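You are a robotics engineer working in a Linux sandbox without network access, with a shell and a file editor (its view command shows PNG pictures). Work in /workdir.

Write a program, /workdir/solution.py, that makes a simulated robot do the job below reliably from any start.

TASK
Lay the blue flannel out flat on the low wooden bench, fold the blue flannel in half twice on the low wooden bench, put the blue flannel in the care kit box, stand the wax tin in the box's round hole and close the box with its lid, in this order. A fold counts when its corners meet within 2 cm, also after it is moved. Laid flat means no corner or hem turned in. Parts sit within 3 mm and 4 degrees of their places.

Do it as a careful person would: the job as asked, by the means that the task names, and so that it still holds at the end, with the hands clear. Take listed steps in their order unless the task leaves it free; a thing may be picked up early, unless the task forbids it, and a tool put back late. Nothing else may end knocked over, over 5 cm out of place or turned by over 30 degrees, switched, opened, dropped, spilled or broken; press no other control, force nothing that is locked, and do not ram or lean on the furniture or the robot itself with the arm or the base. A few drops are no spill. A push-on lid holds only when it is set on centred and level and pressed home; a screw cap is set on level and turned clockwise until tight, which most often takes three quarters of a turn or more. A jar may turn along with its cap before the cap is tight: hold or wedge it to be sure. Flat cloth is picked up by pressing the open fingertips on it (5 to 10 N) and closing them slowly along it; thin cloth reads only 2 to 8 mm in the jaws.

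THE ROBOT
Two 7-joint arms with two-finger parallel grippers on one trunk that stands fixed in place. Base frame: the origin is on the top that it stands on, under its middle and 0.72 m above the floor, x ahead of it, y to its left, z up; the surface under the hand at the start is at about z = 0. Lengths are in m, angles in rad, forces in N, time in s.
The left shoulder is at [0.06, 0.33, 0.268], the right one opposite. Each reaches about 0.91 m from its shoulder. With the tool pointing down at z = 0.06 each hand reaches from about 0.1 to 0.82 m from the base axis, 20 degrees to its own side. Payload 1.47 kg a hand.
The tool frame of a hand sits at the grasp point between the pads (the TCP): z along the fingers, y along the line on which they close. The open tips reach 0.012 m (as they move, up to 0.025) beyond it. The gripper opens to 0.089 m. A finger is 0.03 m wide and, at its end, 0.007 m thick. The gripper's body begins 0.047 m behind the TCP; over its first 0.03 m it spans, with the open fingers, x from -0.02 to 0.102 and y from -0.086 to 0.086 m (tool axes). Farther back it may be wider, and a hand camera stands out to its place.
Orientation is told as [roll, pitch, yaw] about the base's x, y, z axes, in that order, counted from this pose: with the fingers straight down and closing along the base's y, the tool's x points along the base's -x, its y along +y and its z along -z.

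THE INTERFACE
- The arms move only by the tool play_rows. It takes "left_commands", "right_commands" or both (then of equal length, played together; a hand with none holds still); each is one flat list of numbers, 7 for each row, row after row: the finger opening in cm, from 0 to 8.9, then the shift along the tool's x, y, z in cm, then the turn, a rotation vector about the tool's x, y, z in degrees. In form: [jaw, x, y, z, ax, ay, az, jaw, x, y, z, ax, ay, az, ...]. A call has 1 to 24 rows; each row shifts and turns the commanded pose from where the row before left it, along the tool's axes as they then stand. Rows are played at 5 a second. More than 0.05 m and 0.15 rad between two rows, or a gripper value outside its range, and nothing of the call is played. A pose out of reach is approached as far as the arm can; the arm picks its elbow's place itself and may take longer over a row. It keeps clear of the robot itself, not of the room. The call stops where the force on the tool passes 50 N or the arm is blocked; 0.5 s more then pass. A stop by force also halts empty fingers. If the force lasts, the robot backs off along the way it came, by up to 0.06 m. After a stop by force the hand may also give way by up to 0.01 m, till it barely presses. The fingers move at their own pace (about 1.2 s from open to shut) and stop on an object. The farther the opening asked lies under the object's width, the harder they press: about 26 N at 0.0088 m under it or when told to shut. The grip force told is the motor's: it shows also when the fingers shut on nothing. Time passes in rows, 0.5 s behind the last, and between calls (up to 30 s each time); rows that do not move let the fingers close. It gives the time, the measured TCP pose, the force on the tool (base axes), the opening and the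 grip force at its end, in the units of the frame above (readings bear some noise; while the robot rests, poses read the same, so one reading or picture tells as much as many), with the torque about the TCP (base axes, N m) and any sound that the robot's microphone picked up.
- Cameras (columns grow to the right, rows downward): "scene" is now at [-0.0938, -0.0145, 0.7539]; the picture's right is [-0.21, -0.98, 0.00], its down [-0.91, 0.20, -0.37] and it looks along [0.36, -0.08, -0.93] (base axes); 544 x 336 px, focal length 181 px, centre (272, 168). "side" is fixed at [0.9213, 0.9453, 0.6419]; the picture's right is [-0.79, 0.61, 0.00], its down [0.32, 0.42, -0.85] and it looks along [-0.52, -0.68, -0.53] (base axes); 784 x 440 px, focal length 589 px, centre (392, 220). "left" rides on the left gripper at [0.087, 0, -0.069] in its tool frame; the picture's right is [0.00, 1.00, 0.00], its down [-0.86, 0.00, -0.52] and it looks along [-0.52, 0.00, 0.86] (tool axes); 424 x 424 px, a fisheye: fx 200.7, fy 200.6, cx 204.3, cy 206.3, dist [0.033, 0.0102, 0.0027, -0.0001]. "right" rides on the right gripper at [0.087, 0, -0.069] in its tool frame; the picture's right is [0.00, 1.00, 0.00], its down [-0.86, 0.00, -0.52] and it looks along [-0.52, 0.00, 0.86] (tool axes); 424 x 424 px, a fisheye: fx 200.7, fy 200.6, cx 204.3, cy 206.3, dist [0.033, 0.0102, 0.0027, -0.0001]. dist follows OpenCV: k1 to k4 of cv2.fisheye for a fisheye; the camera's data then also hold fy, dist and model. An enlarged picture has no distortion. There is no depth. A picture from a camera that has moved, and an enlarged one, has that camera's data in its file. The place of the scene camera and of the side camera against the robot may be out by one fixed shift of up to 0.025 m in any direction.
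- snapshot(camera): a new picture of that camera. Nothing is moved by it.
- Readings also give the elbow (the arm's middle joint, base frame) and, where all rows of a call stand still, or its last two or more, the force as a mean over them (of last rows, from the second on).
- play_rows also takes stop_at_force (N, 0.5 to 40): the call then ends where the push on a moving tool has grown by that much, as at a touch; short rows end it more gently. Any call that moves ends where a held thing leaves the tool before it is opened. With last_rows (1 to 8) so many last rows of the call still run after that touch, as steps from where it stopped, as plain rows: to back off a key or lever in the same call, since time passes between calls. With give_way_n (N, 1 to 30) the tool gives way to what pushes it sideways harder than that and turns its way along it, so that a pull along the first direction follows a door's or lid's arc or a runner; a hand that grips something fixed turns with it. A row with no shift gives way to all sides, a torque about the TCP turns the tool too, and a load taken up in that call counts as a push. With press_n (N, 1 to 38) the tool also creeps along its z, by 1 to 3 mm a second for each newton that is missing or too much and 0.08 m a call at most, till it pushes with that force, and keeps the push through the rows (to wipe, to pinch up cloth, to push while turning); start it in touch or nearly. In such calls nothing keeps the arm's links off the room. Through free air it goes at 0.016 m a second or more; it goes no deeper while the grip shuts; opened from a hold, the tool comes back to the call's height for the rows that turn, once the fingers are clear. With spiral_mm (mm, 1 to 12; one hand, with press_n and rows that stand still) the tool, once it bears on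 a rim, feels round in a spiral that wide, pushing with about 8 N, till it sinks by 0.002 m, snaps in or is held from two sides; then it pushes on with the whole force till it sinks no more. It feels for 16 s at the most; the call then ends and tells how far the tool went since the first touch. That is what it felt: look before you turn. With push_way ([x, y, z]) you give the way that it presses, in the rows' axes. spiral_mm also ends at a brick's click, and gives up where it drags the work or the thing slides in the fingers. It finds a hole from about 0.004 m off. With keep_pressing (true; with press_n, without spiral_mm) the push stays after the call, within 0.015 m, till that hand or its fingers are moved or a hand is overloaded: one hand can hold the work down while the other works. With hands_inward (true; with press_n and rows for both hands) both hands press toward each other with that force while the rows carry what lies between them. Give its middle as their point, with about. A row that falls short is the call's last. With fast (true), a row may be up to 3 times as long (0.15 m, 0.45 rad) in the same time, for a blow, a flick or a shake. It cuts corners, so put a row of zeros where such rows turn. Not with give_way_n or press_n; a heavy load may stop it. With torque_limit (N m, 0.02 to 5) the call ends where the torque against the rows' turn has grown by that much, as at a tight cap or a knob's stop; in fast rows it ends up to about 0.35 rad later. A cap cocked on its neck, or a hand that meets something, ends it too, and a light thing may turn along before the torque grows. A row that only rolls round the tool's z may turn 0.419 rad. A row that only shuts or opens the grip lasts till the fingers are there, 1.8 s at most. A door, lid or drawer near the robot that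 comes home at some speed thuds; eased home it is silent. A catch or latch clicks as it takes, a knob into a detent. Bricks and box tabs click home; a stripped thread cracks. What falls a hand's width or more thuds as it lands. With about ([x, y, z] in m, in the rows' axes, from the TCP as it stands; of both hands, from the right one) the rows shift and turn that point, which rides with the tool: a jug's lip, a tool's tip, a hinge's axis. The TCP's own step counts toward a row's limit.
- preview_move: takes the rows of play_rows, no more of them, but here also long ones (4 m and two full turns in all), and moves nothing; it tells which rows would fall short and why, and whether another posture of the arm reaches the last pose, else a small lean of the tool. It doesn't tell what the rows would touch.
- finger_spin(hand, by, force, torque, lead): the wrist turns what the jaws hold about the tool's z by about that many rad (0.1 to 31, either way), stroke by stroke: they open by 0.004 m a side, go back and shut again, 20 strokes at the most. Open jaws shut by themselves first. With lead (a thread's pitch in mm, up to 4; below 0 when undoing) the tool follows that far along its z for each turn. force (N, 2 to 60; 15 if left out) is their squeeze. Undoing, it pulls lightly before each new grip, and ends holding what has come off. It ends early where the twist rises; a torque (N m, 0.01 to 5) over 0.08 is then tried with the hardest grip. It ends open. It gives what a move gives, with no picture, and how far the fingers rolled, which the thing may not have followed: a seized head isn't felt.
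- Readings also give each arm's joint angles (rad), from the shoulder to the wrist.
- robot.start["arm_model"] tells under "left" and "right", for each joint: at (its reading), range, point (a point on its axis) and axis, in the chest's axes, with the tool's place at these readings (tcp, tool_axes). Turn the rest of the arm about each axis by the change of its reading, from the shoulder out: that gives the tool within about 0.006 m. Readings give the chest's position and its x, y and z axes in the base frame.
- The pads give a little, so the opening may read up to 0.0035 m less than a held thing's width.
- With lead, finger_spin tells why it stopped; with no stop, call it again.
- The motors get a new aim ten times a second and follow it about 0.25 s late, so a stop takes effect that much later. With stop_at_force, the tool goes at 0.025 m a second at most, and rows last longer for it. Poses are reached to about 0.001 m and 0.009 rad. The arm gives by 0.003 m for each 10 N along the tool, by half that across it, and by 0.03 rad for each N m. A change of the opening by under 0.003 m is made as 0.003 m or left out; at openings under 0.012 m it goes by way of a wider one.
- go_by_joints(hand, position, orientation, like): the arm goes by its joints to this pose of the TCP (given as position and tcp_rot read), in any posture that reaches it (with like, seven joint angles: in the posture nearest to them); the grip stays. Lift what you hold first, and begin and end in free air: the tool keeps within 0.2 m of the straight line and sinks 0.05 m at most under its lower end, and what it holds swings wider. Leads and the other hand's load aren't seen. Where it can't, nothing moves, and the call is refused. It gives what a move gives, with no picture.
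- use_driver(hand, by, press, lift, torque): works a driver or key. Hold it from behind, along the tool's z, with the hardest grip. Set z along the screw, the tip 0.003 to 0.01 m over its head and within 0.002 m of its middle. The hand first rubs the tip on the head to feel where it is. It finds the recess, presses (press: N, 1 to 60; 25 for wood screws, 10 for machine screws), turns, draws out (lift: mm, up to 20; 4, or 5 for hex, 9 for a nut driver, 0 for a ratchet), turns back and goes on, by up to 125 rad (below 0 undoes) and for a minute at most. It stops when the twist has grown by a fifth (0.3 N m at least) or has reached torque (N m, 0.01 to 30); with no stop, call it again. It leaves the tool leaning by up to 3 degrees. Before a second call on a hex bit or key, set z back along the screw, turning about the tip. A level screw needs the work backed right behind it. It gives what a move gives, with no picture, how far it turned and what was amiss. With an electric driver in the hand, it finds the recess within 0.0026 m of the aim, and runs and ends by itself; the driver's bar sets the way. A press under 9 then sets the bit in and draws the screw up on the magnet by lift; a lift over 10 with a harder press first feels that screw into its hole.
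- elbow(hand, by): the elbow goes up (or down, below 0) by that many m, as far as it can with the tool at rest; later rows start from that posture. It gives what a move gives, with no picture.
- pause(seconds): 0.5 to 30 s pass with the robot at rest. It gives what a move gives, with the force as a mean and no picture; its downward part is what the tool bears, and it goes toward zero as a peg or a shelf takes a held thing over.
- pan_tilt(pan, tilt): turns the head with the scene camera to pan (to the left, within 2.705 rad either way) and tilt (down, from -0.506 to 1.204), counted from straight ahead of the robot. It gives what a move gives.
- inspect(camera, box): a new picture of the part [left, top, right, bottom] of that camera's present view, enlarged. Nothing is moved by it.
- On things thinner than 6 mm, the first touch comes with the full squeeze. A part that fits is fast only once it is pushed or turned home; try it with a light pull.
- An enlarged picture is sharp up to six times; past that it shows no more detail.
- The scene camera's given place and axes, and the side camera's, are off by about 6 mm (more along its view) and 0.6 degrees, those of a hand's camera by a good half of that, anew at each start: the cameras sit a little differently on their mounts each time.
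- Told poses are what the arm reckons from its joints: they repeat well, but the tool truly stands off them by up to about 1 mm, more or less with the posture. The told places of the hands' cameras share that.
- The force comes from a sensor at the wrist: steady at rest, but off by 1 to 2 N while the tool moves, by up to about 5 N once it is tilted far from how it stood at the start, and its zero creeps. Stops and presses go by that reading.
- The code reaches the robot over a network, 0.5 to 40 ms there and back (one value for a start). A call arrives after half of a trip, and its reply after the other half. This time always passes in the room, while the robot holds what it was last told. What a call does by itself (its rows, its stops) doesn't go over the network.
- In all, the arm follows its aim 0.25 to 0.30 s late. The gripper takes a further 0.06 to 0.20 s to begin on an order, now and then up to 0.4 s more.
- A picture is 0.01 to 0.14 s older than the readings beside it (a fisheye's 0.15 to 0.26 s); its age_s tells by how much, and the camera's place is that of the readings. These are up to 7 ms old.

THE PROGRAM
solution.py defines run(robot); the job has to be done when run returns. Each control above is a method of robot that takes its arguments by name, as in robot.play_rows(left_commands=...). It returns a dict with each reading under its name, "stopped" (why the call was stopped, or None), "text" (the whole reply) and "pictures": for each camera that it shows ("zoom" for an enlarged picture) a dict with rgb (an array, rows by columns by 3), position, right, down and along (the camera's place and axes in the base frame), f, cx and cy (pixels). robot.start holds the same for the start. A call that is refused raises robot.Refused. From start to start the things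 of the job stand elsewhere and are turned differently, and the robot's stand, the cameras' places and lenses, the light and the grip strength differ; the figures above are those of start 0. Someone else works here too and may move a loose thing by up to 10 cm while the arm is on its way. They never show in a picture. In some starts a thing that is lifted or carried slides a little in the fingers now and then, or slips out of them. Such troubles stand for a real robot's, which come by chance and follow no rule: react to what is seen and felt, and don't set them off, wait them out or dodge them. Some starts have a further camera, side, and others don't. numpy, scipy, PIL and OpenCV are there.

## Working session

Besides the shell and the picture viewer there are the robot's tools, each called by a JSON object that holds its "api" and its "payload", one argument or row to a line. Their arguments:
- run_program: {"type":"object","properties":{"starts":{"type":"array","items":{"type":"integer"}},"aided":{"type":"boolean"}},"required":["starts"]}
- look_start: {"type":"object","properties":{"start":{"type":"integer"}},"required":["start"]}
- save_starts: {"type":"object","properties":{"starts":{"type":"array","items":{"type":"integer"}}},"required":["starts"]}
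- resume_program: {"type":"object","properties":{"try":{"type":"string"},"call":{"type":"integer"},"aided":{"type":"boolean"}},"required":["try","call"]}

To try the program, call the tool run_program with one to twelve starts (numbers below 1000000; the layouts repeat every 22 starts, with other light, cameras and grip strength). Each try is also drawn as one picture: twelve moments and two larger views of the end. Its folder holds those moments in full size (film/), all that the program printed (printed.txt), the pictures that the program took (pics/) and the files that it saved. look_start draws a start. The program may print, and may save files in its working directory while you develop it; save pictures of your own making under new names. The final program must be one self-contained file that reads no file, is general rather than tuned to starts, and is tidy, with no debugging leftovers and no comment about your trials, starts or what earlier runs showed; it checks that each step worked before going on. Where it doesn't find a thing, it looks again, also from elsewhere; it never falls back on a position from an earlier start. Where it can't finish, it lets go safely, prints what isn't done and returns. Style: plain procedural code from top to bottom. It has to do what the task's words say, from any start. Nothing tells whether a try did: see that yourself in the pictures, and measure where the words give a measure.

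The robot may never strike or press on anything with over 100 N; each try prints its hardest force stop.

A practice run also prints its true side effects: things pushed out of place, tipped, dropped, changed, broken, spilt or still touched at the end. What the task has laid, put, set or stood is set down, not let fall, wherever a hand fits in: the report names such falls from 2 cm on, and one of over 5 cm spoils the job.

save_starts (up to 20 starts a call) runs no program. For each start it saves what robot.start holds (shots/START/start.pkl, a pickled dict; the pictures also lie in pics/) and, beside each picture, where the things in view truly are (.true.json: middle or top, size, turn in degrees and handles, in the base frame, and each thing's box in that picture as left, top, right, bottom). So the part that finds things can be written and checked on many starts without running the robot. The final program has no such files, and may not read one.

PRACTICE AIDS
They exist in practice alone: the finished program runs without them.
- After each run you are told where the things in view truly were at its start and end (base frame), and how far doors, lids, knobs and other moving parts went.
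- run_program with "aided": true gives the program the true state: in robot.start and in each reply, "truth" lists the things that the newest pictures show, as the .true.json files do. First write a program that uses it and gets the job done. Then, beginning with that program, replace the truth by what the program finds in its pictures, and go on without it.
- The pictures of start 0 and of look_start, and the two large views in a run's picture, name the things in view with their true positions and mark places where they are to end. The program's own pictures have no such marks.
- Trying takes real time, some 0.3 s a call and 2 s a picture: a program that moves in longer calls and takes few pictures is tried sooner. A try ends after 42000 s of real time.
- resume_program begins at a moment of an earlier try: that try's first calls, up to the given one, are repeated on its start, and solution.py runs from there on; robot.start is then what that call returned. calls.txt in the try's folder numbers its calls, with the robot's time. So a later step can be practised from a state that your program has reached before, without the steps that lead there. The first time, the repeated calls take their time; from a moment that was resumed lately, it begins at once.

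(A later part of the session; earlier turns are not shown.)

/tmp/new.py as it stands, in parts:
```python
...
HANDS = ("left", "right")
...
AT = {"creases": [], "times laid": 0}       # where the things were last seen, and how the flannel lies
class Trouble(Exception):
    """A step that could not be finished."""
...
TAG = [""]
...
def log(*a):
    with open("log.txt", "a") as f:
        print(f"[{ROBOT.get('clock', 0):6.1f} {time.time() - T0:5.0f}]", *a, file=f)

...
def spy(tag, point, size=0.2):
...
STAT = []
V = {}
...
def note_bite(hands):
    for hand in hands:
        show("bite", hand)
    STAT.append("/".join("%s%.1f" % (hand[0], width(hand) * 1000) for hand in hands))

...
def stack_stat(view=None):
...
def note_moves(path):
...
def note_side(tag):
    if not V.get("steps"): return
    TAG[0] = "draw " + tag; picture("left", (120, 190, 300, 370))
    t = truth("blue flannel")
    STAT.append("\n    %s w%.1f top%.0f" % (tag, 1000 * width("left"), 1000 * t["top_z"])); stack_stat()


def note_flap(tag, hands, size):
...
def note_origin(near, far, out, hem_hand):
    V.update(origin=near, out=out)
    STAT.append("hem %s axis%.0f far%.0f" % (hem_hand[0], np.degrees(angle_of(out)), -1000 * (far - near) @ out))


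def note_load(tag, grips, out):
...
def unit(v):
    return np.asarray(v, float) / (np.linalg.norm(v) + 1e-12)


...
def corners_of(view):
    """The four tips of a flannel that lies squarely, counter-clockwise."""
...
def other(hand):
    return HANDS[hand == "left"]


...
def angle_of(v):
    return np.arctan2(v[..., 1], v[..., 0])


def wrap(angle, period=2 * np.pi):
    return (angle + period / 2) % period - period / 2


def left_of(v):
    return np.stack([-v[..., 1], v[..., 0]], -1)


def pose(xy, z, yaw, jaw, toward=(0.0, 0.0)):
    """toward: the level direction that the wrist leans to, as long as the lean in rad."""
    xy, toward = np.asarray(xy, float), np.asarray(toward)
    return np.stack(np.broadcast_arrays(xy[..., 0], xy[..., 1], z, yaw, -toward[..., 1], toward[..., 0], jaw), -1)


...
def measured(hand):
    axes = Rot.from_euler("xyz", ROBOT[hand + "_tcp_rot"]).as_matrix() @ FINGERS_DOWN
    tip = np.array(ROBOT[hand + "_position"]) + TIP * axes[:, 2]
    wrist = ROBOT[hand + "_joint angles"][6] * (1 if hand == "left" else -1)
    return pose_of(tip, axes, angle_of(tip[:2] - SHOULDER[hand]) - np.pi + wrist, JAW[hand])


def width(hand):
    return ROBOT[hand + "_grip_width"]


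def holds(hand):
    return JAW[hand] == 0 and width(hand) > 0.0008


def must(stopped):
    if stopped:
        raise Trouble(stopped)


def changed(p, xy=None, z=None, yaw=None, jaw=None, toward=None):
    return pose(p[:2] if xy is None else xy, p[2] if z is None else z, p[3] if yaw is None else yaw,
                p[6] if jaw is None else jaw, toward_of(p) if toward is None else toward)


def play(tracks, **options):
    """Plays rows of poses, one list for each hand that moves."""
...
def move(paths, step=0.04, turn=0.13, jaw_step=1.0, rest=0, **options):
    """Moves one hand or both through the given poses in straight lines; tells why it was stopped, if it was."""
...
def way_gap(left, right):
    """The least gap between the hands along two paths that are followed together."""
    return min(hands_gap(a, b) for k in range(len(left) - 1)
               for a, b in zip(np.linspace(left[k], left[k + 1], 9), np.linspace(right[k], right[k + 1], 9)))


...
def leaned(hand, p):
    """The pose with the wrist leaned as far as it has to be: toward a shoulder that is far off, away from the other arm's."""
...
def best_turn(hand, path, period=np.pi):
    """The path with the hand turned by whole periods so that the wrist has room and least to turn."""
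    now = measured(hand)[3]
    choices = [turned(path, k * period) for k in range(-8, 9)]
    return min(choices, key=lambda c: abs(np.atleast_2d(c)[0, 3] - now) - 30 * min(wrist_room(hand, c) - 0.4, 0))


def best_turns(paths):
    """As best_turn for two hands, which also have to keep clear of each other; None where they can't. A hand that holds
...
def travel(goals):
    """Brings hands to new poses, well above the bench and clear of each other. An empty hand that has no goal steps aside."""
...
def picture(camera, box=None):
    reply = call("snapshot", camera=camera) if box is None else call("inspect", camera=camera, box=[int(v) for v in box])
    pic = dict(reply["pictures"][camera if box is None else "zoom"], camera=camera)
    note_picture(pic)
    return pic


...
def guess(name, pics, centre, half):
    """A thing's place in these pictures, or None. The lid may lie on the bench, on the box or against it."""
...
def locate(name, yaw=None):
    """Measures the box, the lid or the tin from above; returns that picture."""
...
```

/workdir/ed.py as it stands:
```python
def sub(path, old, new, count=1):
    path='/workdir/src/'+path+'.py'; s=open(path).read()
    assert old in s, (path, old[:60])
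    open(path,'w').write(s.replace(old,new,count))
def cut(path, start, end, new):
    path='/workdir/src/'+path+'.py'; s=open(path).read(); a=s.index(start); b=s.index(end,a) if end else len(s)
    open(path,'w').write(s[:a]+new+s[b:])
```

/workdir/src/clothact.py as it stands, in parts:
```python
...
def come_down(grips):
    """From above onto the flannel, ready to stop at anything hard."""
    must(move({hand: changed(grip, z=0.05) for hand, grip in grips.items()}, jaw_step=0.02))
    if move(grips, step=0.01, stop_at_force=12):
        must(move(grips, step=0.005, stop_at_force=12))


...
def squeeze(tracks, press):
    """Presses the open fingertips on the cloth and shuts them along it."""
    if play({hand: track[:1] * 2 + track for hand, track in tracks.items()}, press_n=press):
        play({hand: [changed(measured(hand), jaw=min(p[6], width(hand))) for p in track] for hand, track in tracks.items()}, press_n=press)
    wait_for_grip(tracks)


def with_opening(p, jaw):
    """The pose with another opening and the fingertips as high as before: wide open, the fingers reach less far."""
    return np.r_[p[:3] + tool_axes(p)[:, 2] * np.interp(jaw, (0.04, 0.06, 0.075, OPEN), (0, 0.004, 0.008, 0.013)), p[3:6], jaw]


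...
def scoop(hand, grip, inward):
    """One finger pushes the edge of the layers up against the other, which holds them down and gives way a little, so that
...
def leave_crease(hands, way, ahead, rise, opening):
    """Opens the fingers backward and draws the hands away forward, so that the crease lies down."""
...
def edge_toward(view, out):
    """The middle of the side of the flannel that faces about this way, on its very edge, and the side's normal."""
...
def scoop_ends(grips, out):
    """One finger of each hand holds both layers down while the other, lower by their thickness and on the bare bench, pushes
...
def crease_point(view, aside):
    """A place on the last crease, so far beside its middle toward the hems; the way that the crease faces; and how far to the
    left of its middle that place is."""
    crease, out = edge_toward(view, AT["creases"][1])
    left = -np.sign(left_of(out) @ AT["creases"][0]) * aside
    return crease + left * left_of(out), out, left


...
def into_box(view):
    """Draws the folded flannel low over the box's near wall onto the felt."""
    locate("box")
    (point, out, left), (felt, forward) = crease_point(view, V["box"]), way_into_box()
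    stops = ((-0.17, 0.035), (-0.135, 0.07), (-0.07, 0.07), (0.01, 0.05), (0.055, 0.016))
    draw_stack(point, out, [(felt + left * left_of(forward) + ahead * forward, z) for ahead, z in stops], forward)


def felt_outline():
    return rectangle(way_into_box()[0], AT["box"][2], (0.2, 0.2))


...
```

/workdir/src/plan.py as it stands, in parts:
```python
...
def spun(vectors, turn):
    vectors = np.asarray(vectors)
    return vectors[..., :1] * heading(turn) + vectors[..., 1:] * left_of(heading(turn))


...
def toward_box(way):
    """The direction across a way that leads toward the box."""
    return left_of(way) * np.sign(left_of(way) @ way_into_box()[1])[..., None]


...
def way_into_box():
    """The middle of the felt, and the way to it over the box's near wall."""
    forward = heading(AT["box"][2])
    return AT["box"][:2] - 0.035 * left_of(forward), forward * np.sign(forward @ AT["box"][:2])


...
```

```bash
cd /workdir && cp -r src src_070b && cat > /tmp/ed1.py <<'EOF'
from ed import sub, cut
cut('clothact','def scoop_ends(grips, out):','def crease_point(view, aside):','''def scoop_ends(grips, out, lower=0.0028, steepest=0.12, press=11):
    """One finger of each hand holds the layers down while the other, lower by their thickness and on the bare bench, pushes
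    their edges up against it."""
    def closed_to(grip, jaw, z):
        return changed(grip, xy=grip[:2] - out * (grip[6] - max(jaw, 0.005)) / 2, z=z, jaw=jaw, toward=min(lower / (jaw + 0.007), steepest) * out)

    come_down({hand: closed_to(grip, grip[6], grip[2]) for hand, grip in grips.items()})
    note_load("free", grips, out)
    play({hand: [closed_to(grip, grip[6], 0.003)] * 5 for hand, grip in grips.items()}, press_n=press)
    note_load("pressed", grips, out)
    squeeze({hand: [closed_to(grip, jaw, measured(hand)[2]) for jaw in (*np.arange(grip[6], 0.0125, -0.004), 0, 0)] for hand, grip in grips.items()}, press)


def put_down(places, forward, behind, back):
    """Opens the fingers, from which the ends unroll forward. Then one finger of each hand pins the cloth behind that place while
    the other wipes its end flat, and goes back a little, which takes the curl out of it."""
    must(move({hand: changed(p, xy=p[:2] + 0.004 * forward, jaw=0.024) for hand, p in places.items()}, rest=3))
    must(move({hand: changed(measured(hand), z=0.045) for hand in places}, step=0.01))
    note_flap("released", {}, 0)
    starts = {hand: changed(p, xy=p[:2] - behind * forward, z=0.012, jaw=0.013, toward=(0, 0)) for hand, p in places.items()}
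    jaws = (*[0.013] * 4, *np.linspace(0.013, 0.053, 7), 0.053, 0.053, *[0.053 - back] * 3)
    come_down(starts)
    play({hand: [with_opening(changed(p, xy=p[:2] + forward * (jaw - p[6]) / 2), jaw) for jaw in jaws] for hand, p in starts.items()}, press_n=6)
    note_flap("wiped", starts, 0)
    must(move({hand: [changed(measured(hand), z=0.04), changed(measured(hand), z=0.1)] for hand in starts}, step=[0.012, 0.03]))


def fold_second(view, tries):
    """Takes the end of the doubled flannel at its two corners and lays it on the other end. What is in the fingers unrolls
    forward when they open, so they stop short. The hand at the hems has to hold both layers, and no more than twice."""
    corners, out = corners_of(view), toward_box(AT["creases"][0])
    near, far = (sorted(corners[k], key=lambda corner: -corner @ left_of(out)) for k in np.argsort(corners @ out).reshape(2, 2))
    out, bite, paths = unit(sum(far) - sum(near)), (0.033, 0.03, 0.036, 0.033)[tries], {}
    hem_hand = HANDS[int(left_of(out) @ AT["creases"][0] > 0)]
    for hand, sign, start, end in zip(HANDS, (1, -1), far, near):
        side = sign * left_of(out)
        edge, goal = start - 0.007 * side, end - 0.007 * side + (bite - 0.002) * out
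        held = edge - (bite - 0.002) * out
        paths[hand] = [pose(edge + (0.006 - bite) / 2 * out, 0.008, angle_of(-side), bite + 0.006, 0.06 * out)] + [
            pose(held + share * (goal - held), z, angle_of(-side), 0, 0.03 * side)
            for share, z in ((0, 0.025), (0.3, 0.095), (0.63, 0.1), (0.83, 0.058), (0.925, 0.032), (1, 0.016))]
    log("over", paths, way_gap(paths["left"], paths["right"]))
    paths = best_turns(paths)
    if paths is None:
        raise Trouble("the hands have no room to fold")
    note_origin(near[hem_hand == "right"], far[hem_hand == "right"], out, hem_hand)
    travel({hand: changed(path[0], z=0.1) for hand, path in paths.items()})
    scoop_ends({hand: path[0] for hand, path in paths.items()}, out)
    must(move({hand: path[1] for hand, path in paths.items()}, step=0.01, rest=4))
    note_flap("lifted", {hand: path[0] for hand, path in paths.items()}, 0.1)
    if not (0.003 < width(hem_hand) < (0.0068 if tries < 3 else 0.012) and holds(other(hem_hand))) or V["force"] > tries:
        places = {hand: changed(path[1], z=0.008) for hand, path in paths.items()}
        must(move(places, step=0.01))
        put_down(places, out, 0.014, 0)
        note_flap("back", {hem_hand: paths[hem_hand][0]}, 0.1)
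        return
    AT["flannel"], AT["creases"] = (sum(near) / 2 + view["centre"]) / 2, [AT["creases"][0], out]
    must(move({hand: path[2:4] for hand, path in paths.items()}, step=0.02))
    note_bite(paths)
    must(move({hand: path[4:] for hand, path in paths.items()}, step=0.015))
    note_flap("down", {}, 0)
    put_down({hand: path[-1] for hand, path in paths.items()}, -out, 0.02, V["back"])
    note_flap("left", {hem_hand: np.r_[AT["flannel"], 0.01]}, 0.12)


''')
cut('clothact','def crease_point(view, aside):','def felt_outline():','''def into_box(view, tries):
    """Takes the folded flannel by its last crease, a little toward the first, and draws it low over the box's near wall onto
    the felt."""
    locate("box")
    (crease, out), (felt, forward) = edge_toward(view, AT["creases"][1]), way_into_box()
    left, turn = 0.02 * np.sign(left_of(out) @ AT["creases"][0]), wrap(angle_of(forward) - angle_of(out))
    grip = pose(crease + left * left_of(out) - 0.011 * out, 0.01, angle_of(out) + np.pi / 2, 0.042, 0.07 * out)
    path = best_turn("left", [grip, changed(grip, xy=grip[:2] - 0.016 * out, z=0.04, jaw=0, toward=(0, 0))] + [
        leaned("left", pose(felt + left * left_of(forward) + ahead * forward, z, grip[3] + turn, 0))
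        for ahead, z in ((-0.17, 0.035), (-0.135, 0.07), (-0.07, 0.07), (0.01, 0.05), (0.055, 0.016))])
    travel({"left": changed(path[0], z=0.1)})
    if V["shovel"]:
        scoop_ends({"left": path[0]}, out, 0.0053, 0.3, 8)
    else:
        scoop("left", path[0], -out)
    note_side("scooped")
    must(move({"left": path[1]}, step=0.015, rest=2))
    note_side("lifted")
    if not holds("left"):
        raise Trouble("the fingers caught nothing")
    AT["flannel"], AT["creases"] = felt, [spun(known, turn) for known in AT["creases"]]
    note_moves(path[2:])
    must(move({"left": path[2:]}, step=0.02))
    leave_crease(["left"], forward, 0.02, 0.025, 0.026)


''')
sub('clothact','''    for _ in range(2):
        try:
            step(view)
''','''    for tries in range(4):
        try:
            step(view, tries)
''')
sub('clothvis','0.29 < sides[2]','0.286 < sides[2]')
sub('devlog','''        TAG[0] = "draw"; picture("left", (60, 100, 360, 400))
        STAT.append("\\n    z%.0f w%.1f" % (1000 * p[2], 1000 * width("left"))); stack_stat()
        spy("draw side", np.r_[p[:2] - 0.04 * AT["creases"][-1], 0.03], 0.12)
''','''        TAG[0] = "draw"; picture("left", (60, 100, 360, 400))
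        STAT.append("\\n    z%.0f w%.1f" % (1000 * p[2], 1000 * width("left"))); stack_stat()
''')
sub('devlog','''    for hand in hands:
        TAG[0] = "flap " + tag; picture(hand, (120, 170, 300, 350))
''','''    for hand in hands or ["left"]:
        TAG[0] = "flap " + tag; picture(hand, (120, 170, 300, 350))
''')
sub('find','''def guess(name, pics, centre, half):
    """A thing's place in these pictures, or None. The lid may lie on the bench, on the box or against it."""''','''def guess(name, pics, centre, half):
    """A thing's place in these pictures, or None. The lid may lie on the bench, on the box or against it."""''')
EOF
PYTHONPATH=. python3 /tmp/ed1.py; cat ed.py; sed -n 1,213p src/rigid.py
```

```text
def sub(path, old, new, count=1):
    path='/workdir/src/'+path+'.py'; s=open(path).read()
    assert old in s, (path, old[:60])
    open(path,'w').write(s.replace(old,new,count))
def cut(path, start, end, new):
    path='/workdir/src/'+path+'.py'; s=open(path).read(); a=s.index(start); b=s.index(end,a) if end else len(s)
    open(path,'w').write(s[:a]+new+s[b:])

# ---------------------------------------------------------------- seeing the box, the lid and the tin
# A place is [x, y, yaw, z, tilt about its x, tilt about its y]. The box's own y points to the end with the round hole.

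BOX = np.array([0.212, 0.282])   # the lid has the same outline
RIM, WALL, INSERT, FLOOR = 0.044, 0.006, 0.015, 0.005
HOLE = np.array([0.0, 0.1, INSERT - RIM])
LID_TOP, LID_SEATED = 0.010, 0.048
TIN_RADIUS, TIN_TOP, HOLE_RADIUS = 0.026, 0.032, 0.027
TIN_RINGS = (0.0205, TIN_RADIUS)
MAST_RADIUS = 0.07               # of the foot of the mast that carries the robot's head
YELLOW, BLUISH = np.array([-1.0, 2.0, -1.0]), np.array([-1.0, 0.0, 1.0])
MAPLE = YELLOW + [0, 0.25, 0]
BENCH = np.zeros(3)              # the logarithm of the bench's colour


def learn_bench(pics):
    colours = []
    for pic in pics:
        image, valid, _ = top_view(pic, pic["position"], 0.25, 0.0, 0.005)
        colours.append(np.log(image[valid] + 3))
    colours = np.vstack(colours)
    level = colours.mean(1, keepdims=True)
    BENCH[:] = np.median(colours - level, 0) + np.median(level)


def mosaic(pics, centre, half, z, cell):
    """The colours of a plane against the bench's, each cell from the picture that sees it most steeply."""
    best, colour = 0.0, 0.0
    for pic in pics:
        image, valid, points = top_view(pic, centre, half, z, cell)
        valid &= segment_gap(pic["position"][:2], points[..., :2], np.zeros(2), np.zeros(2)) > MAST_RADIUS
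        steep = valid / np.linalg.norm(points - pic["position"], axis=-1)
        colour = np.where((steep > best)[..., None], np.log(cv2.GaussianBlur(image, (0, 0), 0.7) + 3) - BENCH, colour)
        best = np.maximum(best, steep)
    return colour.astype(np.float32), points


def ramp(value, low, high):
    return np.clip((value - low) / (high - low), 0, 1).astype(np.float32)


def mean_over(grid, patch):
    return cv2.filter2D(grid.astype(np.float32), -1, (patch / patch.sum()).astype(np.float32), borderType=cv2.BORDER_CONSTANT)


def patch_axes(half, cell, yaw):
    steps = np.arange(-round(half / cell), round(half / cell) + 1) * cell
    xy = np.stack(np.meshgrid(steps, steps, indexing="ij"), -1)
    return xy @ heading(yaw), xy @ left_of(heading(yaw))


def stands_out(value, u, v, out, band):
    """By how much the value inside an outline passes the one outside it, on nearly all sides. out: the distance from the outline."""
    sector = np.floor(np.arctan2(v, u) / (np.pi / 4)) % 8
    steps = np.sort([mean_over(value, (sector == k) & (out > -band) & (out < 0)) - mean_over(value, (sector == k) & (out > 0) & (out < band))
                     for k in range(8)], 0)
    return np.maximum(np.minimum(steps[:7].mean(0), 2 * steps[2]), 0)


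def best_of(scores, points, yaws, z, least):
    k, i, j = np.unravel_index(np.argmax(scores), np.shape(scores))
    log("rough", points[i, j], scores[k][i, j])
    return np.r_[points[i, j, :2], yaws[k], z, 0, 0] if scores[k][i, j] > least else None


def rough_lid(pics, centre, half, z):
    """A maple rectangle with a brass knob in its middle."""
    colour, points = mosaic(pics, centre, half, z, 0.005)
    brass = ramp(colour @ YELLOW, 0.35, 0.6) * ramp(colour[..., 0], -0.9, -0.5)
    knob = cv2.dilate(cv2.blur(brass, (2, 2)), np.ones((11, 11)))
    yaws, scores = np.radians(np.arange(0, 180, 5)), []
    for yaw in yaws:
        u, v = patch_axes(0.21, 0.005, yaw)
        out = np.maximum(np.abs(u) - BOX[0] / 2, np.abs(v) - BOX[1] / 2)
        scores.append(stands_out(np.clip(colour @ MAPLE, -0.3, 0.5), u, v, out, 0.02) * (0.3 + 0.7 * knob))
    return best_of(scores, points, yaws, z, 0.08)


def lining(colour):
    """How far a colour is the green of the felt or the blue of the flannel."""
    return ramp(colour[..., 1] - colour[..., 0], 0.17, 0.27)


def rough_box(pics, centre, half, z):
    """A square of green felt, or of flannel, with a strip of maple along one side."""
    colour, points = mosaic(pics, centre, half, z / 3, 0.005)
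    felt = lining(colour)
    wood = ramp(colour @ MAPLE, 0.0, 0.2) * (1 - felt)
    yaws, scores = np.radians(np.arange(0, 360, 5)), []
    for yaw in yaws:
        u, v = patch_axes(0.21, 0.005, yaw)
        out = np.maximum(np.abs(u), np.abs(v + 0.035)) - 0.1
        square = mean_over(felt, out < 0) - mean_over(felt, (out > 0) & (out < 0.025))
        scores.append(np.maximum(square, 0) * np.sqrt(mean_over(wood, (np.abs(u) < 0.1) & (np.abs(v - 0.1) < 0.035)).clip(0, 1)))
    return best_of(scores, points, yaws, z, 0.3)


def ringed(colour, cell, radii):
    """For each cell, how well the edges around it run along circles of these radii, on all sides."""
    u, v = patch_axes(0.032, cell, 0)
    angle, ring = np.arctan2(v, u), sum(np.exp(-((np.hypot(u, v) - radius) / (2 * cell)) ** 2) for radius in radii)
    slope = cv2.Sobel(colour, -1, 0, 1) + 1j * cv2.Sobel(colour, -1, 1, 0)
    twice = (slope**2).sum(2) / ((np.abs(slope) ** 2).sum(2) + 0.12)
    quarters = [ring * (np.floor(angle / (np.pi / 2)) % 4 == k) for k in range(4)]
    scores = [sum(cv2.filter2D(part, -1, quarter * wave / quarter.sum()) for part, wave in ((twice.real, np.cos(2 * angle)), (twice.imag, np.sin(2 * angle))))
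              for quarter in quarters]
    return np.sort(scores, 0)[:3].mean(0)


def rough_tin(pics, centre, half, z):
    """A ringed disc of bare metal, which is less brown than the wood around it."""
    colour, points = mosaic(pics, centre, half, z, 0.002)
    u, v = patch_axes(0.04, 0.002, 0)
    metal = stands_out(np.clip(colour @ BLUISH, -0.4, 0.4), u, v, np.hypot(u, v) - TIN_RADIUS, 0.01)
    return best_of([ringed(colour, 0.002, TIN_RINGS) * ramp(metal, 0.02, 0.1)], points, [0], z, 0.33)


def fit_rings(pics, place, radii=TIN_RINGS, lifts=(0.0,)):
    """The middle of the tin's top or of the hole, within 2 cm of a place, and how plainly it shows."""
    best = place, 0.0
    for lift in lifts:
        image, _, points = top_view(min(pics, key=lambda pic: np.linalg.norm(pic["position"][:2] - place[:2])), place, 0.052, place[3] + lift, 0.0005)
        score = ringed(np.log(cv2.GaussianBlur(image, (0, 0), 1.0) + 3), 0.0005, radii)[64:-64, 64:-64]
        x, y, z = points[64:-64, 64:-64].reshape(-1, 3)[score.argmax()]
        best = max(best, (np.array([x, y, 0, z, 0, 0]), score.max() / 0.6), key=lambda found: found[1])
    return best


def placed(place, local):
    """Points given in a thing's own axes, in the base frame."""
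    turn = Rot.from_euler("z", place[2]) * Rot.from_rotvec([place[4], place[5], 0])
    return np.asarray(local, float) @ turn.as_matrix().T + place[[0, 1, 3]]


def rectangle_edges(size):
    """Points along the sides of a rectangle, and their outward normals."""
    points, normals = [], []
    for normal in ([1, 0], [0, 1], [-1, 0], [0, -1]):
        way = left_of(np.array(normal))
        reach = np.abs(way) @ size / 2 - 0.012
        for along in np.linspace(-reach, reach, 22):
            points.append([*(normal * size / 2 + along * way), 0])
            normals.append([*normal, 0])
    return np.array(points), np.array(normals, float)


def find_steps(pic, points, normals, reach, tint):
    """For each point, the pixel nearby along its normal where the tint falls most sharply."""
    along = np.arange(-reach - 0.004, reach + 0.004, 0.0004)
    across = np.cross(normals, [0, 0, 1])[:, None, None] * np.linspace(-0.002, 0.002, 3)[:, None]
    uv = project(pic, points[:, None, None] + normals[:, None, None] * along[:, None, None] + across)
    colours = np.stack([map_coordinates(pic["rgb"][..., c].astype(float), [uv[..., 1], uv[..., 0]], order=1).mean(2) for c in range(3)], -1)
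    step = -gaussian_filter1d(np.log(colours + 3) @ tint, min(1.5 + 300 * reach, 4.0), axis=1, order=1)
    top = step[:, 10:-10].argmax(1) + 10
    offsets = [along[k] + 0.0004 * np.clip(peak_offset(*row[k - 1:k + 2]), -1, 1) for row, k in zip(step, top)]
    seen = clear_view(pic, uv[:, [10, -10], 1]).all(1)
    return project(pic, points + normals * np.array(offsets)[:, None]), seen, step.max(1) > 0.003


def fit_edges(pics, place, edges, tint, free, reaches):
    """Moves a place till the thing's edges lie where the pictures show them. edges gives their points and normals, in the
    thing's axes, for a camera's eye in those axes; the rows of free are the changes allowed. Returns the place and the share of the edges in view that agree."""
    place = np.array(place, float)
    for reach in reaches:
        local, normals, eyes, ways, in_view = [], [], [], [], 0
        for pic in pics:
            origin, eye = placed(place, [0, 0, 0]), frame(pic)[0]
            axes = placed(place, np.eye(3)) - origin
            points, outward = edges(axes @ (eye - origin))
            pixels, seen, clear = find_steps(pic, placed(place, points), outward @ axes, reach, tint)
            use, in_view = seen & clear, in_view + seen.sum()
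            local, normals = local + list(points[use]), normals + list(outward[use])
            eyes, ways = eyes + [eye] * use.sum(), ways + list(rays(pic, pixels[use])[1])
        if len(local) < 10:
            return place, 0.0

        def misfit(change):
            trial = place + change @ free
            axes = placed(trial, np.eye(3)) - placed(trial, [0, 0, 0])
            gap, way = (np.array(eyes) - placed(trial, local)) @ axes.T, np.array(ways) @ axes.T
            return ((gap - way * gap[:, 2:] / way[:, 2:]) * normals).sum(1) * 1000

        change = np.zeros(len(free))
        for scale in (400 * reach, 150 * reach + 0.3):
            change = least_squares(misfit, change, loss="cauchy", f_scale=scale, x_scale=0.01).x
        off = misfit(change)
        place += change @ free
    log("fit", place, len(off), in_view, "bias", np.median(off).round(2), "scatter", np.median(np.abs(off)).round(2))
    return place, (np.abs(off) < 2).sum() / in_view


def hollow(edges, eye, depth):
    """The edges of a hollow where its floor meets the walls that the eye sees, and along the top of the others."""
    points, normals = edges
    points[:, 2] -= depth * (((eye - points) * normals).sum(1) < 0)
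    return points, normals


def box_edges(eye):
    """The dark walls against the floor inside and against the bench outside, with the normals pointing into the walls."""
    inner, outer = rectangle_edges(BOX - 2 * WALL), rectangle_edges(BOX)
    inner = hollow(inner, eye, RIM - np.where(inner[0][:, 1] > 0.068, INSERT, FLOOR))
    outer = hollow((outer[0], -outer[1]), eye, RIM)
    return np.vstack([inner[0], outer[0]]), np.vstack([inner[1], outer[1]])


def fit_box(pics, place):
    return fit_edges(pics, place, box_edges, YELLOW, np.eye(6)[:3], (0.016, 0.007, 0.003))


def fit_lid(pics, place, free=np.eye(6)[:3], reaches=(0.016, 0.007, 0.002)):
    return fit_edges(pics, place, lambda eye: rectangle_edges(BOX), MAPLE, free, reaches)
```

```bash
cd /workdir && cat src/motion.py | sed -n 1,313p
```

```text
# ---------------------------------------------------------------- moving
# A pose is [x, y, z, yaw, lean x, lean y, opening]: the place of the shut fingertips, the unwrapped turn about the
# vertical, a lean as a level rotation vector, and the finger opening.

STILL = np.array([0.003, 0.003, 0.003, 0.02, 0.02, 0.02])


def call(name, **arguments):
    try:
        reply = getattr(ROBOT["robot"], name)(**arguments)
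    except ROBOT["robot"].Refused as refusal:
        raise Trouble("refused: %s" % refusal)
    ROBOT.update(reply)
    note_call(name)
    return reply


def other(hand):
    return HANDS[hand == "left"]


def heading(angle):
    return np.stack([np.cos(angle), np.sin(angle)], -1)


def angle_of(v):
    return np.arctan2(v[..., 1], v[..., 0])


def wrap(angle, period=2 * np.pi):
    return (angle + period / 2) % period - period / 2


def left_of(v):
    return np.stack([-v[..., 1], v[..., 0]], -1)


def pose(xy, z, yaw, jaw, toward=(0.0, 0.0)):
    """toward: the level direction that the wrist leans to, as long as the lean in rad."""
    xy, toward = np.asarray(xy, float), np.asarray(toward)
    return np.stack(np.broadcast_arrays(xy[..., 0], xy[..., 1], z, yaw, -toward[..., 1], toward[..., 0], jaw), -1)


def toward_of(p):
    return -left_of(p[..., 4:6])


def tool_axes(p):
    return (Rot.from_rotvec([p[4], p[5], 0]) * Rot.from_euler("z", p[3])).as_matrix() @ FINGERS_DOWN


def pose_of(tip, axes, about, jaw):
    """The pose of fingertips with these tool axes, its yaw within half a turn of about."""
    lean = np.cross([0, 0, 1.0], -axes[:, 2])
    lean = unit(lean) * np.arctan2(np.linalg.norm(lean), -axes[2, 2])
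    upright = Rot.from_rotvec(-lean).as_matrix() @ axes @ FINGERS_DOWN
    return np.r_[tip, about + wrap(angle_of(upright[:2, 0]) - about), lean[:2], jaw]


def measured(hand):
    axes = Rot.from_euler("xyz", ROBOT[hand + "_tcp_rot"]).as_matrix() @ FINGERS_DOWN
    tip = np.array(ROBOT[hand + "_position"]) + TIP * axes[:, 2]
    wrist = ROBOT[hand + "_joint angles"][6] * (1 if hand == "left" else -1)
    return pose_of(tip, axes, angle_of(tip[:2] - SHOULDER[hand]) - np.pi + wrist, JAW[hand])


def width(hand):
    return ROBOT[hand + "_grip_width"]


def holds(hand):
    return JAW[hand] == 0 and width(hand) > 0.0008


def must(stopped):
    if stopped:
        raise Trouble(stopped)


def changed(p, xy=None, z=None, yaw=None, jaw=None, toward=None):
    return pose(p[:2] if xy is None else xy, p[2] if z is None else z, p[3] if yaw is None else yaw,
                p[6] if jaw is None else jaw, toward_of(p) if toward is None else toward)


def play(tracks, **options):
    """Plays rows of poses, one list for each hand that moves."""
    rows = {}
    for hand, track in tracks.items():
        track = [measured(hand)] + list(track)
        axes = [tool_axes(p) for p in track]
        tcp = [p[:3] - TIP * a[:, 2] for p, a in zip(track, axes)]
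        rows[hand] = [[np.clip(track[k + 1][6], 0, OPEN) * 100, *(axes[k].T @ (tcp[k + 1] - tcp[k]) * 100),
                       *Rot.from_matrix(axes[k].T @ axes[k + 1]).as_rotvec(degrees=True)] for k in range(len(track) - 1)]
    for first in range(0, len(rows[hand]), 24):
        part = {hand: np.round(r[first:first + 24], 4) for hand, r in rows.items()}
        reply = call("play_rows", **{hand + "_commands": r.ravel().tolist() for hand, r in part.items()}, **options)
        JAW.update({hand: r[-1, 0] / 100 for hand, r in part.items()})
        if reply["stopped"]:
            log("stopped", reply["stopped"])
            return reply["stopped"]
    for hand, track in tracks.items():
        if np.linalg.norm((measured(hand) - track[-1])[:3]) > 0.012 and "press_n" not in options:
            log("fell short", hand, track[-1], reply["text"])
            return "the %s hand fell short" % hand
    return None


def move(paths, step=0.04, turn=0.13, jaw_step=1.0, rest=0, **options):
    """Moves one hand or both through the given poses in straight lines; tells why it was stopped, if it was."""
    paths = {hand: np.vstack([measured(hand), path]) for hand, path in paths.items()}
    tracks = {hand: [] for hand in paths}
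    steps = np.broadcast_to(step, len(next(iter(paths.values()))) - 1)
    for k, length in enumerate(steps):
        count = 1
        for path in paths.values():
            d = path[k + 1] - path[k]
            count = max(count, np.linalg.norm(d[:3]) / length, np.linalg.norm(d[3:6]) / turn, abs(d[6]) / jaw_step)
        count = int(np.ceil(count - 1e-6))
        for hand, path in paths.items():
            tracks[hand] += list(np.linspace(path[k], path[k + 1], count + 1)[1:])
    return play({hand: track + track[-1:] * rest for hand, track in tracks.items()}, **options)


def segment_gap(a, b, c, d):
    """Distance between the segments ab and cd; below zero where they cross."""
    def to_segment(p, s, t):
        along = np.clip(((p - s) * (t - s)).sum(-1) / (((t - s) ** 2).sum(-1) + 1e-12), 0, 1)
        return np.linalg.norm(p - s - along[..., None] * (t - s), axis=-1)
    gap = np.minimum(np.minimum(to_segment(a, c, d), to_segment(b, c, d)), np.minimum(to_segment(c, a, b), to_segment(d, a, b)))
    crossing = (cross(b - a, c - a) * cross(b - a, d - a) < 0) & (cross(d - c, a - c) * cross(d - c, b - c) < 0)
    return np.where(crossing, -gap, gap)


def reach_room(hand, xy, leaning=0.0):
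    """How far inside its working range a hand is at this place: upright, or reaching that much farther by leaning."""
    out, from_other = (np.linalg.norm(xy - SHOULDER[side], axis=-1) for side in (hand, other(hand)))
    return np.min([0.71 + leaning - out, out - 0.25, from_other + leaning / 2 - 0.19, np.linalg.norm(xy, axis=-1) - 0.16], 0)


def pair_room(left, right):
    apart = segment_gap(SHOULDER["left"], left, SHOULDER["right"], right) - 0.10
    return np.minimum(np.minimum(reach_room("left", left), reach_room("right", right)), apart)


def hand_balls(hand, p):
    """Balls that enclose a hand and its forearm: centres and radii."""
    linkage = 0.025 + p[6] / 2
    local = np.array([[0, 0, -0.015, 0.02], [0, linkage, -0.06, 0.02], [0, -linkage, -0.06, 0.02], [0, 0.02, -0.1, 0.04],
                      [0, -0.02, -0.1, 0.04], [0, 0.02, -0.14, 0.04], [0, -0.02, -0.14, 0.04], [0, 0, -0.2, 0.047], [0, 0, -0.26, 0.05],
                      [0.094, 0, -0.11, 0.025], [0.06, 0, -0.135, 0.015], [-0.036, 0, -0.125, 0.023]])
    centres = p[:3] + local[:, :3] @ tool_axes(p).T
    back = np.r_[SHOULDER[hand], 0.55] - centres[8]
    forearm = centres[8] + np.outer([0.076, 0.15, 0.22, 0.29], unit(back))
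    return np.vstack([centres, forearm]), np.r_[local[:, 3], [0.058] * 4]


def hands_gap(left, right):
    (a, ra), (b, rb) = hand_balls("left", left), hand_balls("right", right)
    return (np.linalg.norm(a[:, None] - b[None], axis=-1) - ra[:, None] - rb[None]).min()


def way_gap(left, right):
    """The least gap between the hands along two paths that are followed together."""
    return min(hands_gap(a, b) for k in range(len(left) - 1)
               for a, b in zip(np.linspace(left[k], left[k + 1], 9), np.linspace(right[k], right[k + 1], 9)))


def wrist_turn(hand, p):
    """About how far the last joint is turned from its middle in a pose."""
    out = p[..., :2] - SHOULDER[hand]
    return p[..., 3] - angle_of(out) + np.pi - 1.6 * cross(out, toward_of(p)) / np.linalg.norm(out, axis=-1)


def wrist_room(hand, path):
    """How far the wrist stays from the ends of its turn along a path."""
    return 3.05 - np.abs(wrist_turn(hand, np.asarray(path))).max()


def leaned(hand, p):
    """The pose with the wrist leaned as far as it has to be: toward a shoulder that is far off, away from the other arm's."""
    out, from_other = p[:2] - SHOULDER[hand], p[:2] - SHOULDER[other(hand)]
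    short = np.linalg.norm(out) - (0.056 + np.sqrt(0.649**2 - (p[2] + 0.004) ** 2))
    for way, lean in ((-unit(out), min(short / 0.24, 0.6)), (unit(from_other), min(5 * (0.21 - np.linalg.norm(from_other)), 0.3))):
        if lean > 0:
            p = changed(p, toward=toward_of(p) + way * max(lean - toward_of(p) @ way, 0))
    return p


def within_reach(hand, p):
    wrist = p[:3] - 0.325 * tool_axes(p)[:, 2]
    return np.hypot(np.linalg.norm(wrist[:2] - SHOULDER[hand]) - 0.076, wrist[2] - 0.321) < 0.645


def turned(path, by):
    return np.asarray(path) + [0, 0, 0, by, 0, 0, 0]


def best_turn(hand, path, period=np.pi):
    """The path with the hand turned by whole periods so that the wrist has room and least to turn."""
    now = measured(hand)[3]
    choices = [turned(path, k * period) for k in range(-8, 9)]
    return min(choices, key=lambda c: abs(np.atleast_2d(c)[0, 3] - now) - 30 * min(wrist_room(hand, c) - 0.4, 0))


def best_turns(paths):
    """As best_turn for two hands, which also have to keep clear of each other; None where they can't. A hand that holds
    something stays turned as it is."""
    choices = {hand: [c for c in (turned(paths[hand], k * np.pi) for k in ([0] if holds(hand) else range(-5, 6))) if wrist_room(hand, c) > 0.1]
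               for hand in HANDS}
    best, least = None, np.inf
    for left, right in product(choices["left"], choices["right"]):
        gap = way_gap(left, right)
        cost = -300 * min(gap - 0.025, 0) + sum(abs(c[0, 3] - measured(hand)[3]) - 20 * min(wrist_room(hand, c) - 0.4, 0)
                                                for hand, c in zip(HANDS, (left, right)))
        if gap > 0.004 and cost < least:
            best, least = {"left": left, "right": right}, cost
    return best


def within_turn(hand, xy, yaw):
    toward = angle_of(xy - SHOULDER[hand])
    return np.clip(yaw, toward - 5.6, toward - 0.65)


def parked(hand):
    xy, now = SHOULDER[hand] + 0.33 * heading(-0.6 if hand == "right" else 0.45), measured(hand)
    return pose(xy, 0.2, within_turn(hand, xy, now[3]), now[6])


def arc(hand, start, end):
    """About the poses that a hand passes when its joints turn evenly from one pose to the other."""
    path, out = np.linspace(start, end, 12), np.array([start[:2], end[:2]]) - SHOULDER[hand]
    path[:, :2] = SHOULDER[hand] + np.linspace(*np.linalg.norm(out, axis=1), 12)[:, None] * heading(np.linspace(*angle_of(out), 12))
    return path


def go(hand, p):
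    """Brings a hand to a pose by its joints, with the elbow above the line from the shoulder to the hand."""
    if (np.abs(p - measured(hand))[:6] < STILL).all() and abs(ROBOT[hand + "_joint angles"][2]) < 0.2:
        return
    axes, out, sign = tool_axes(p), angle_of(p[:2] - SHOULDER[hand]), -1 if hand == "left" else 1
    try:
        stopped = call("go_by_joints", hand=hand, position=(p[:3] - TIP * axes[:, 2]).tolist(),
                       orientation=Rot.from_matrix(axes @ FINGERS_DOWN).as_euler("xyz").tolist(),
                       like=[sign * out, 0.1, 0, 2.1, 0, 0.9, sign * (out - p[3] - np.pi)])["stopped"]
    except Trouble as refusal:
        log("refused", hand, p, refusal)
        STAT.append("refused")
        stopped = move({hand: arc(hand, measured(hand), changed(p, jaw=JAW[hand]))[1:]})
    if stopped:
        raise Trouble("the %s hand was stopped on its way: %s" % (hand, stopped))


def route_gap(route):
    """The least gap between the hands when they go to these poses one after the other."""
    at, least = {hand: measured(hand) for hand in HANDS}, np.inf
    for hand, goal in route:
        for at[hand] in arc(hand, at[hand], goal)[1:]:
            least = min(least, hands_gap(at["left"], at["right"]))
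    return least


def travel(goals):
    """Brings hands to new poses, well above the bench and clear of each other. An empty hand that has no goal steps aside."""
    goals = {**{hand: parked(hand) for hand in HANDS if not holds(hand)}, **goals}
    legs, aside = list(goals.items()), [(hand, parked(hand)) for hand in goals]
    routes = [before + after for before in ([], aside[:1], aside[1:], aside, aside[::-1]) for after in (legs, legs[::-1])]
    now = {hand: measured(hand) for hand in HANDS}
    last = hands_gap(*({**now, **goals}[hand] for hand in HANDS))
    route = max(routes, key=lambda route: min(route_gap(route), 0.03, last - 0.002))
    if route_gap(route) < min(0.0, hands_gap(now["left"], now["right"]) - 0.002):
        raise Trouble("the hands would meet")
    for hand, goal in route:
        go(hand, goal)


def picture(camera, box=None):
    reply = call("snapshot", camera=camera) if box is None else call("inspect", camera=camera, box=[int(v) for v in box])
    pic = dict(reply["pictures"][camera if box is None else "zoom"], camera=camera)
    note_picture(pic)
    return pic


def enlarged(pic, points):
    """A new, enlarged picture of the part of a camera's present view that holds these points."""
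    uv = project(pic, points)
    size = np.clip(np.ptp(uv, axis=0).max(), 72, 420)
    corner = np.clip((uv.min(0) + uv.max(0) - size) / 2, 0, 423 - size)
    return picture(pic["camera"], [*corner, *(corner.astype(int) + int(size))])


def look_pose(hand, xy, height, yaw, ahead=None, aside=0.0):
    """The pose that holds the hand's camera at this height with the place that far ahead of it and to its left, or as near
    to that as the robot's own body allows."""
    ahead = 0.13 * height if ahead is None else ahead
    xy = xy + (0.087 - ahead) * heading(yaw) - aside * left_of(heading(yaw))
    for post, least in ((np.zeros(2), 0.17), (SHOULDER[other(hand)], 0.23), (SHOULDER[hand], 0.25)):
        xy = post + unit(xy - post) * max(np.linalg.norm(xy - post), least)
    return leaned(hand, pose(xy, height - 0.094, within_turn(hand, xy, yaw), OPEN))


def look_from(hand, p):
    travel({hand: p})
    play({hand: [changed(measured(hand), jaw=OPEN)]})
    return picture(hand)


def look_down(xy, height, yaw=None, **offsets):
    """A picture from the left hand above a place."""
    xy = np.asarray(xy, float)[:2]
    yaw = within_turn("left", xy, measured("left")[3] if yaw is None else yaw)
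    return look_from("left", look_pose("left", xy, height, yaw, **offsets))
```

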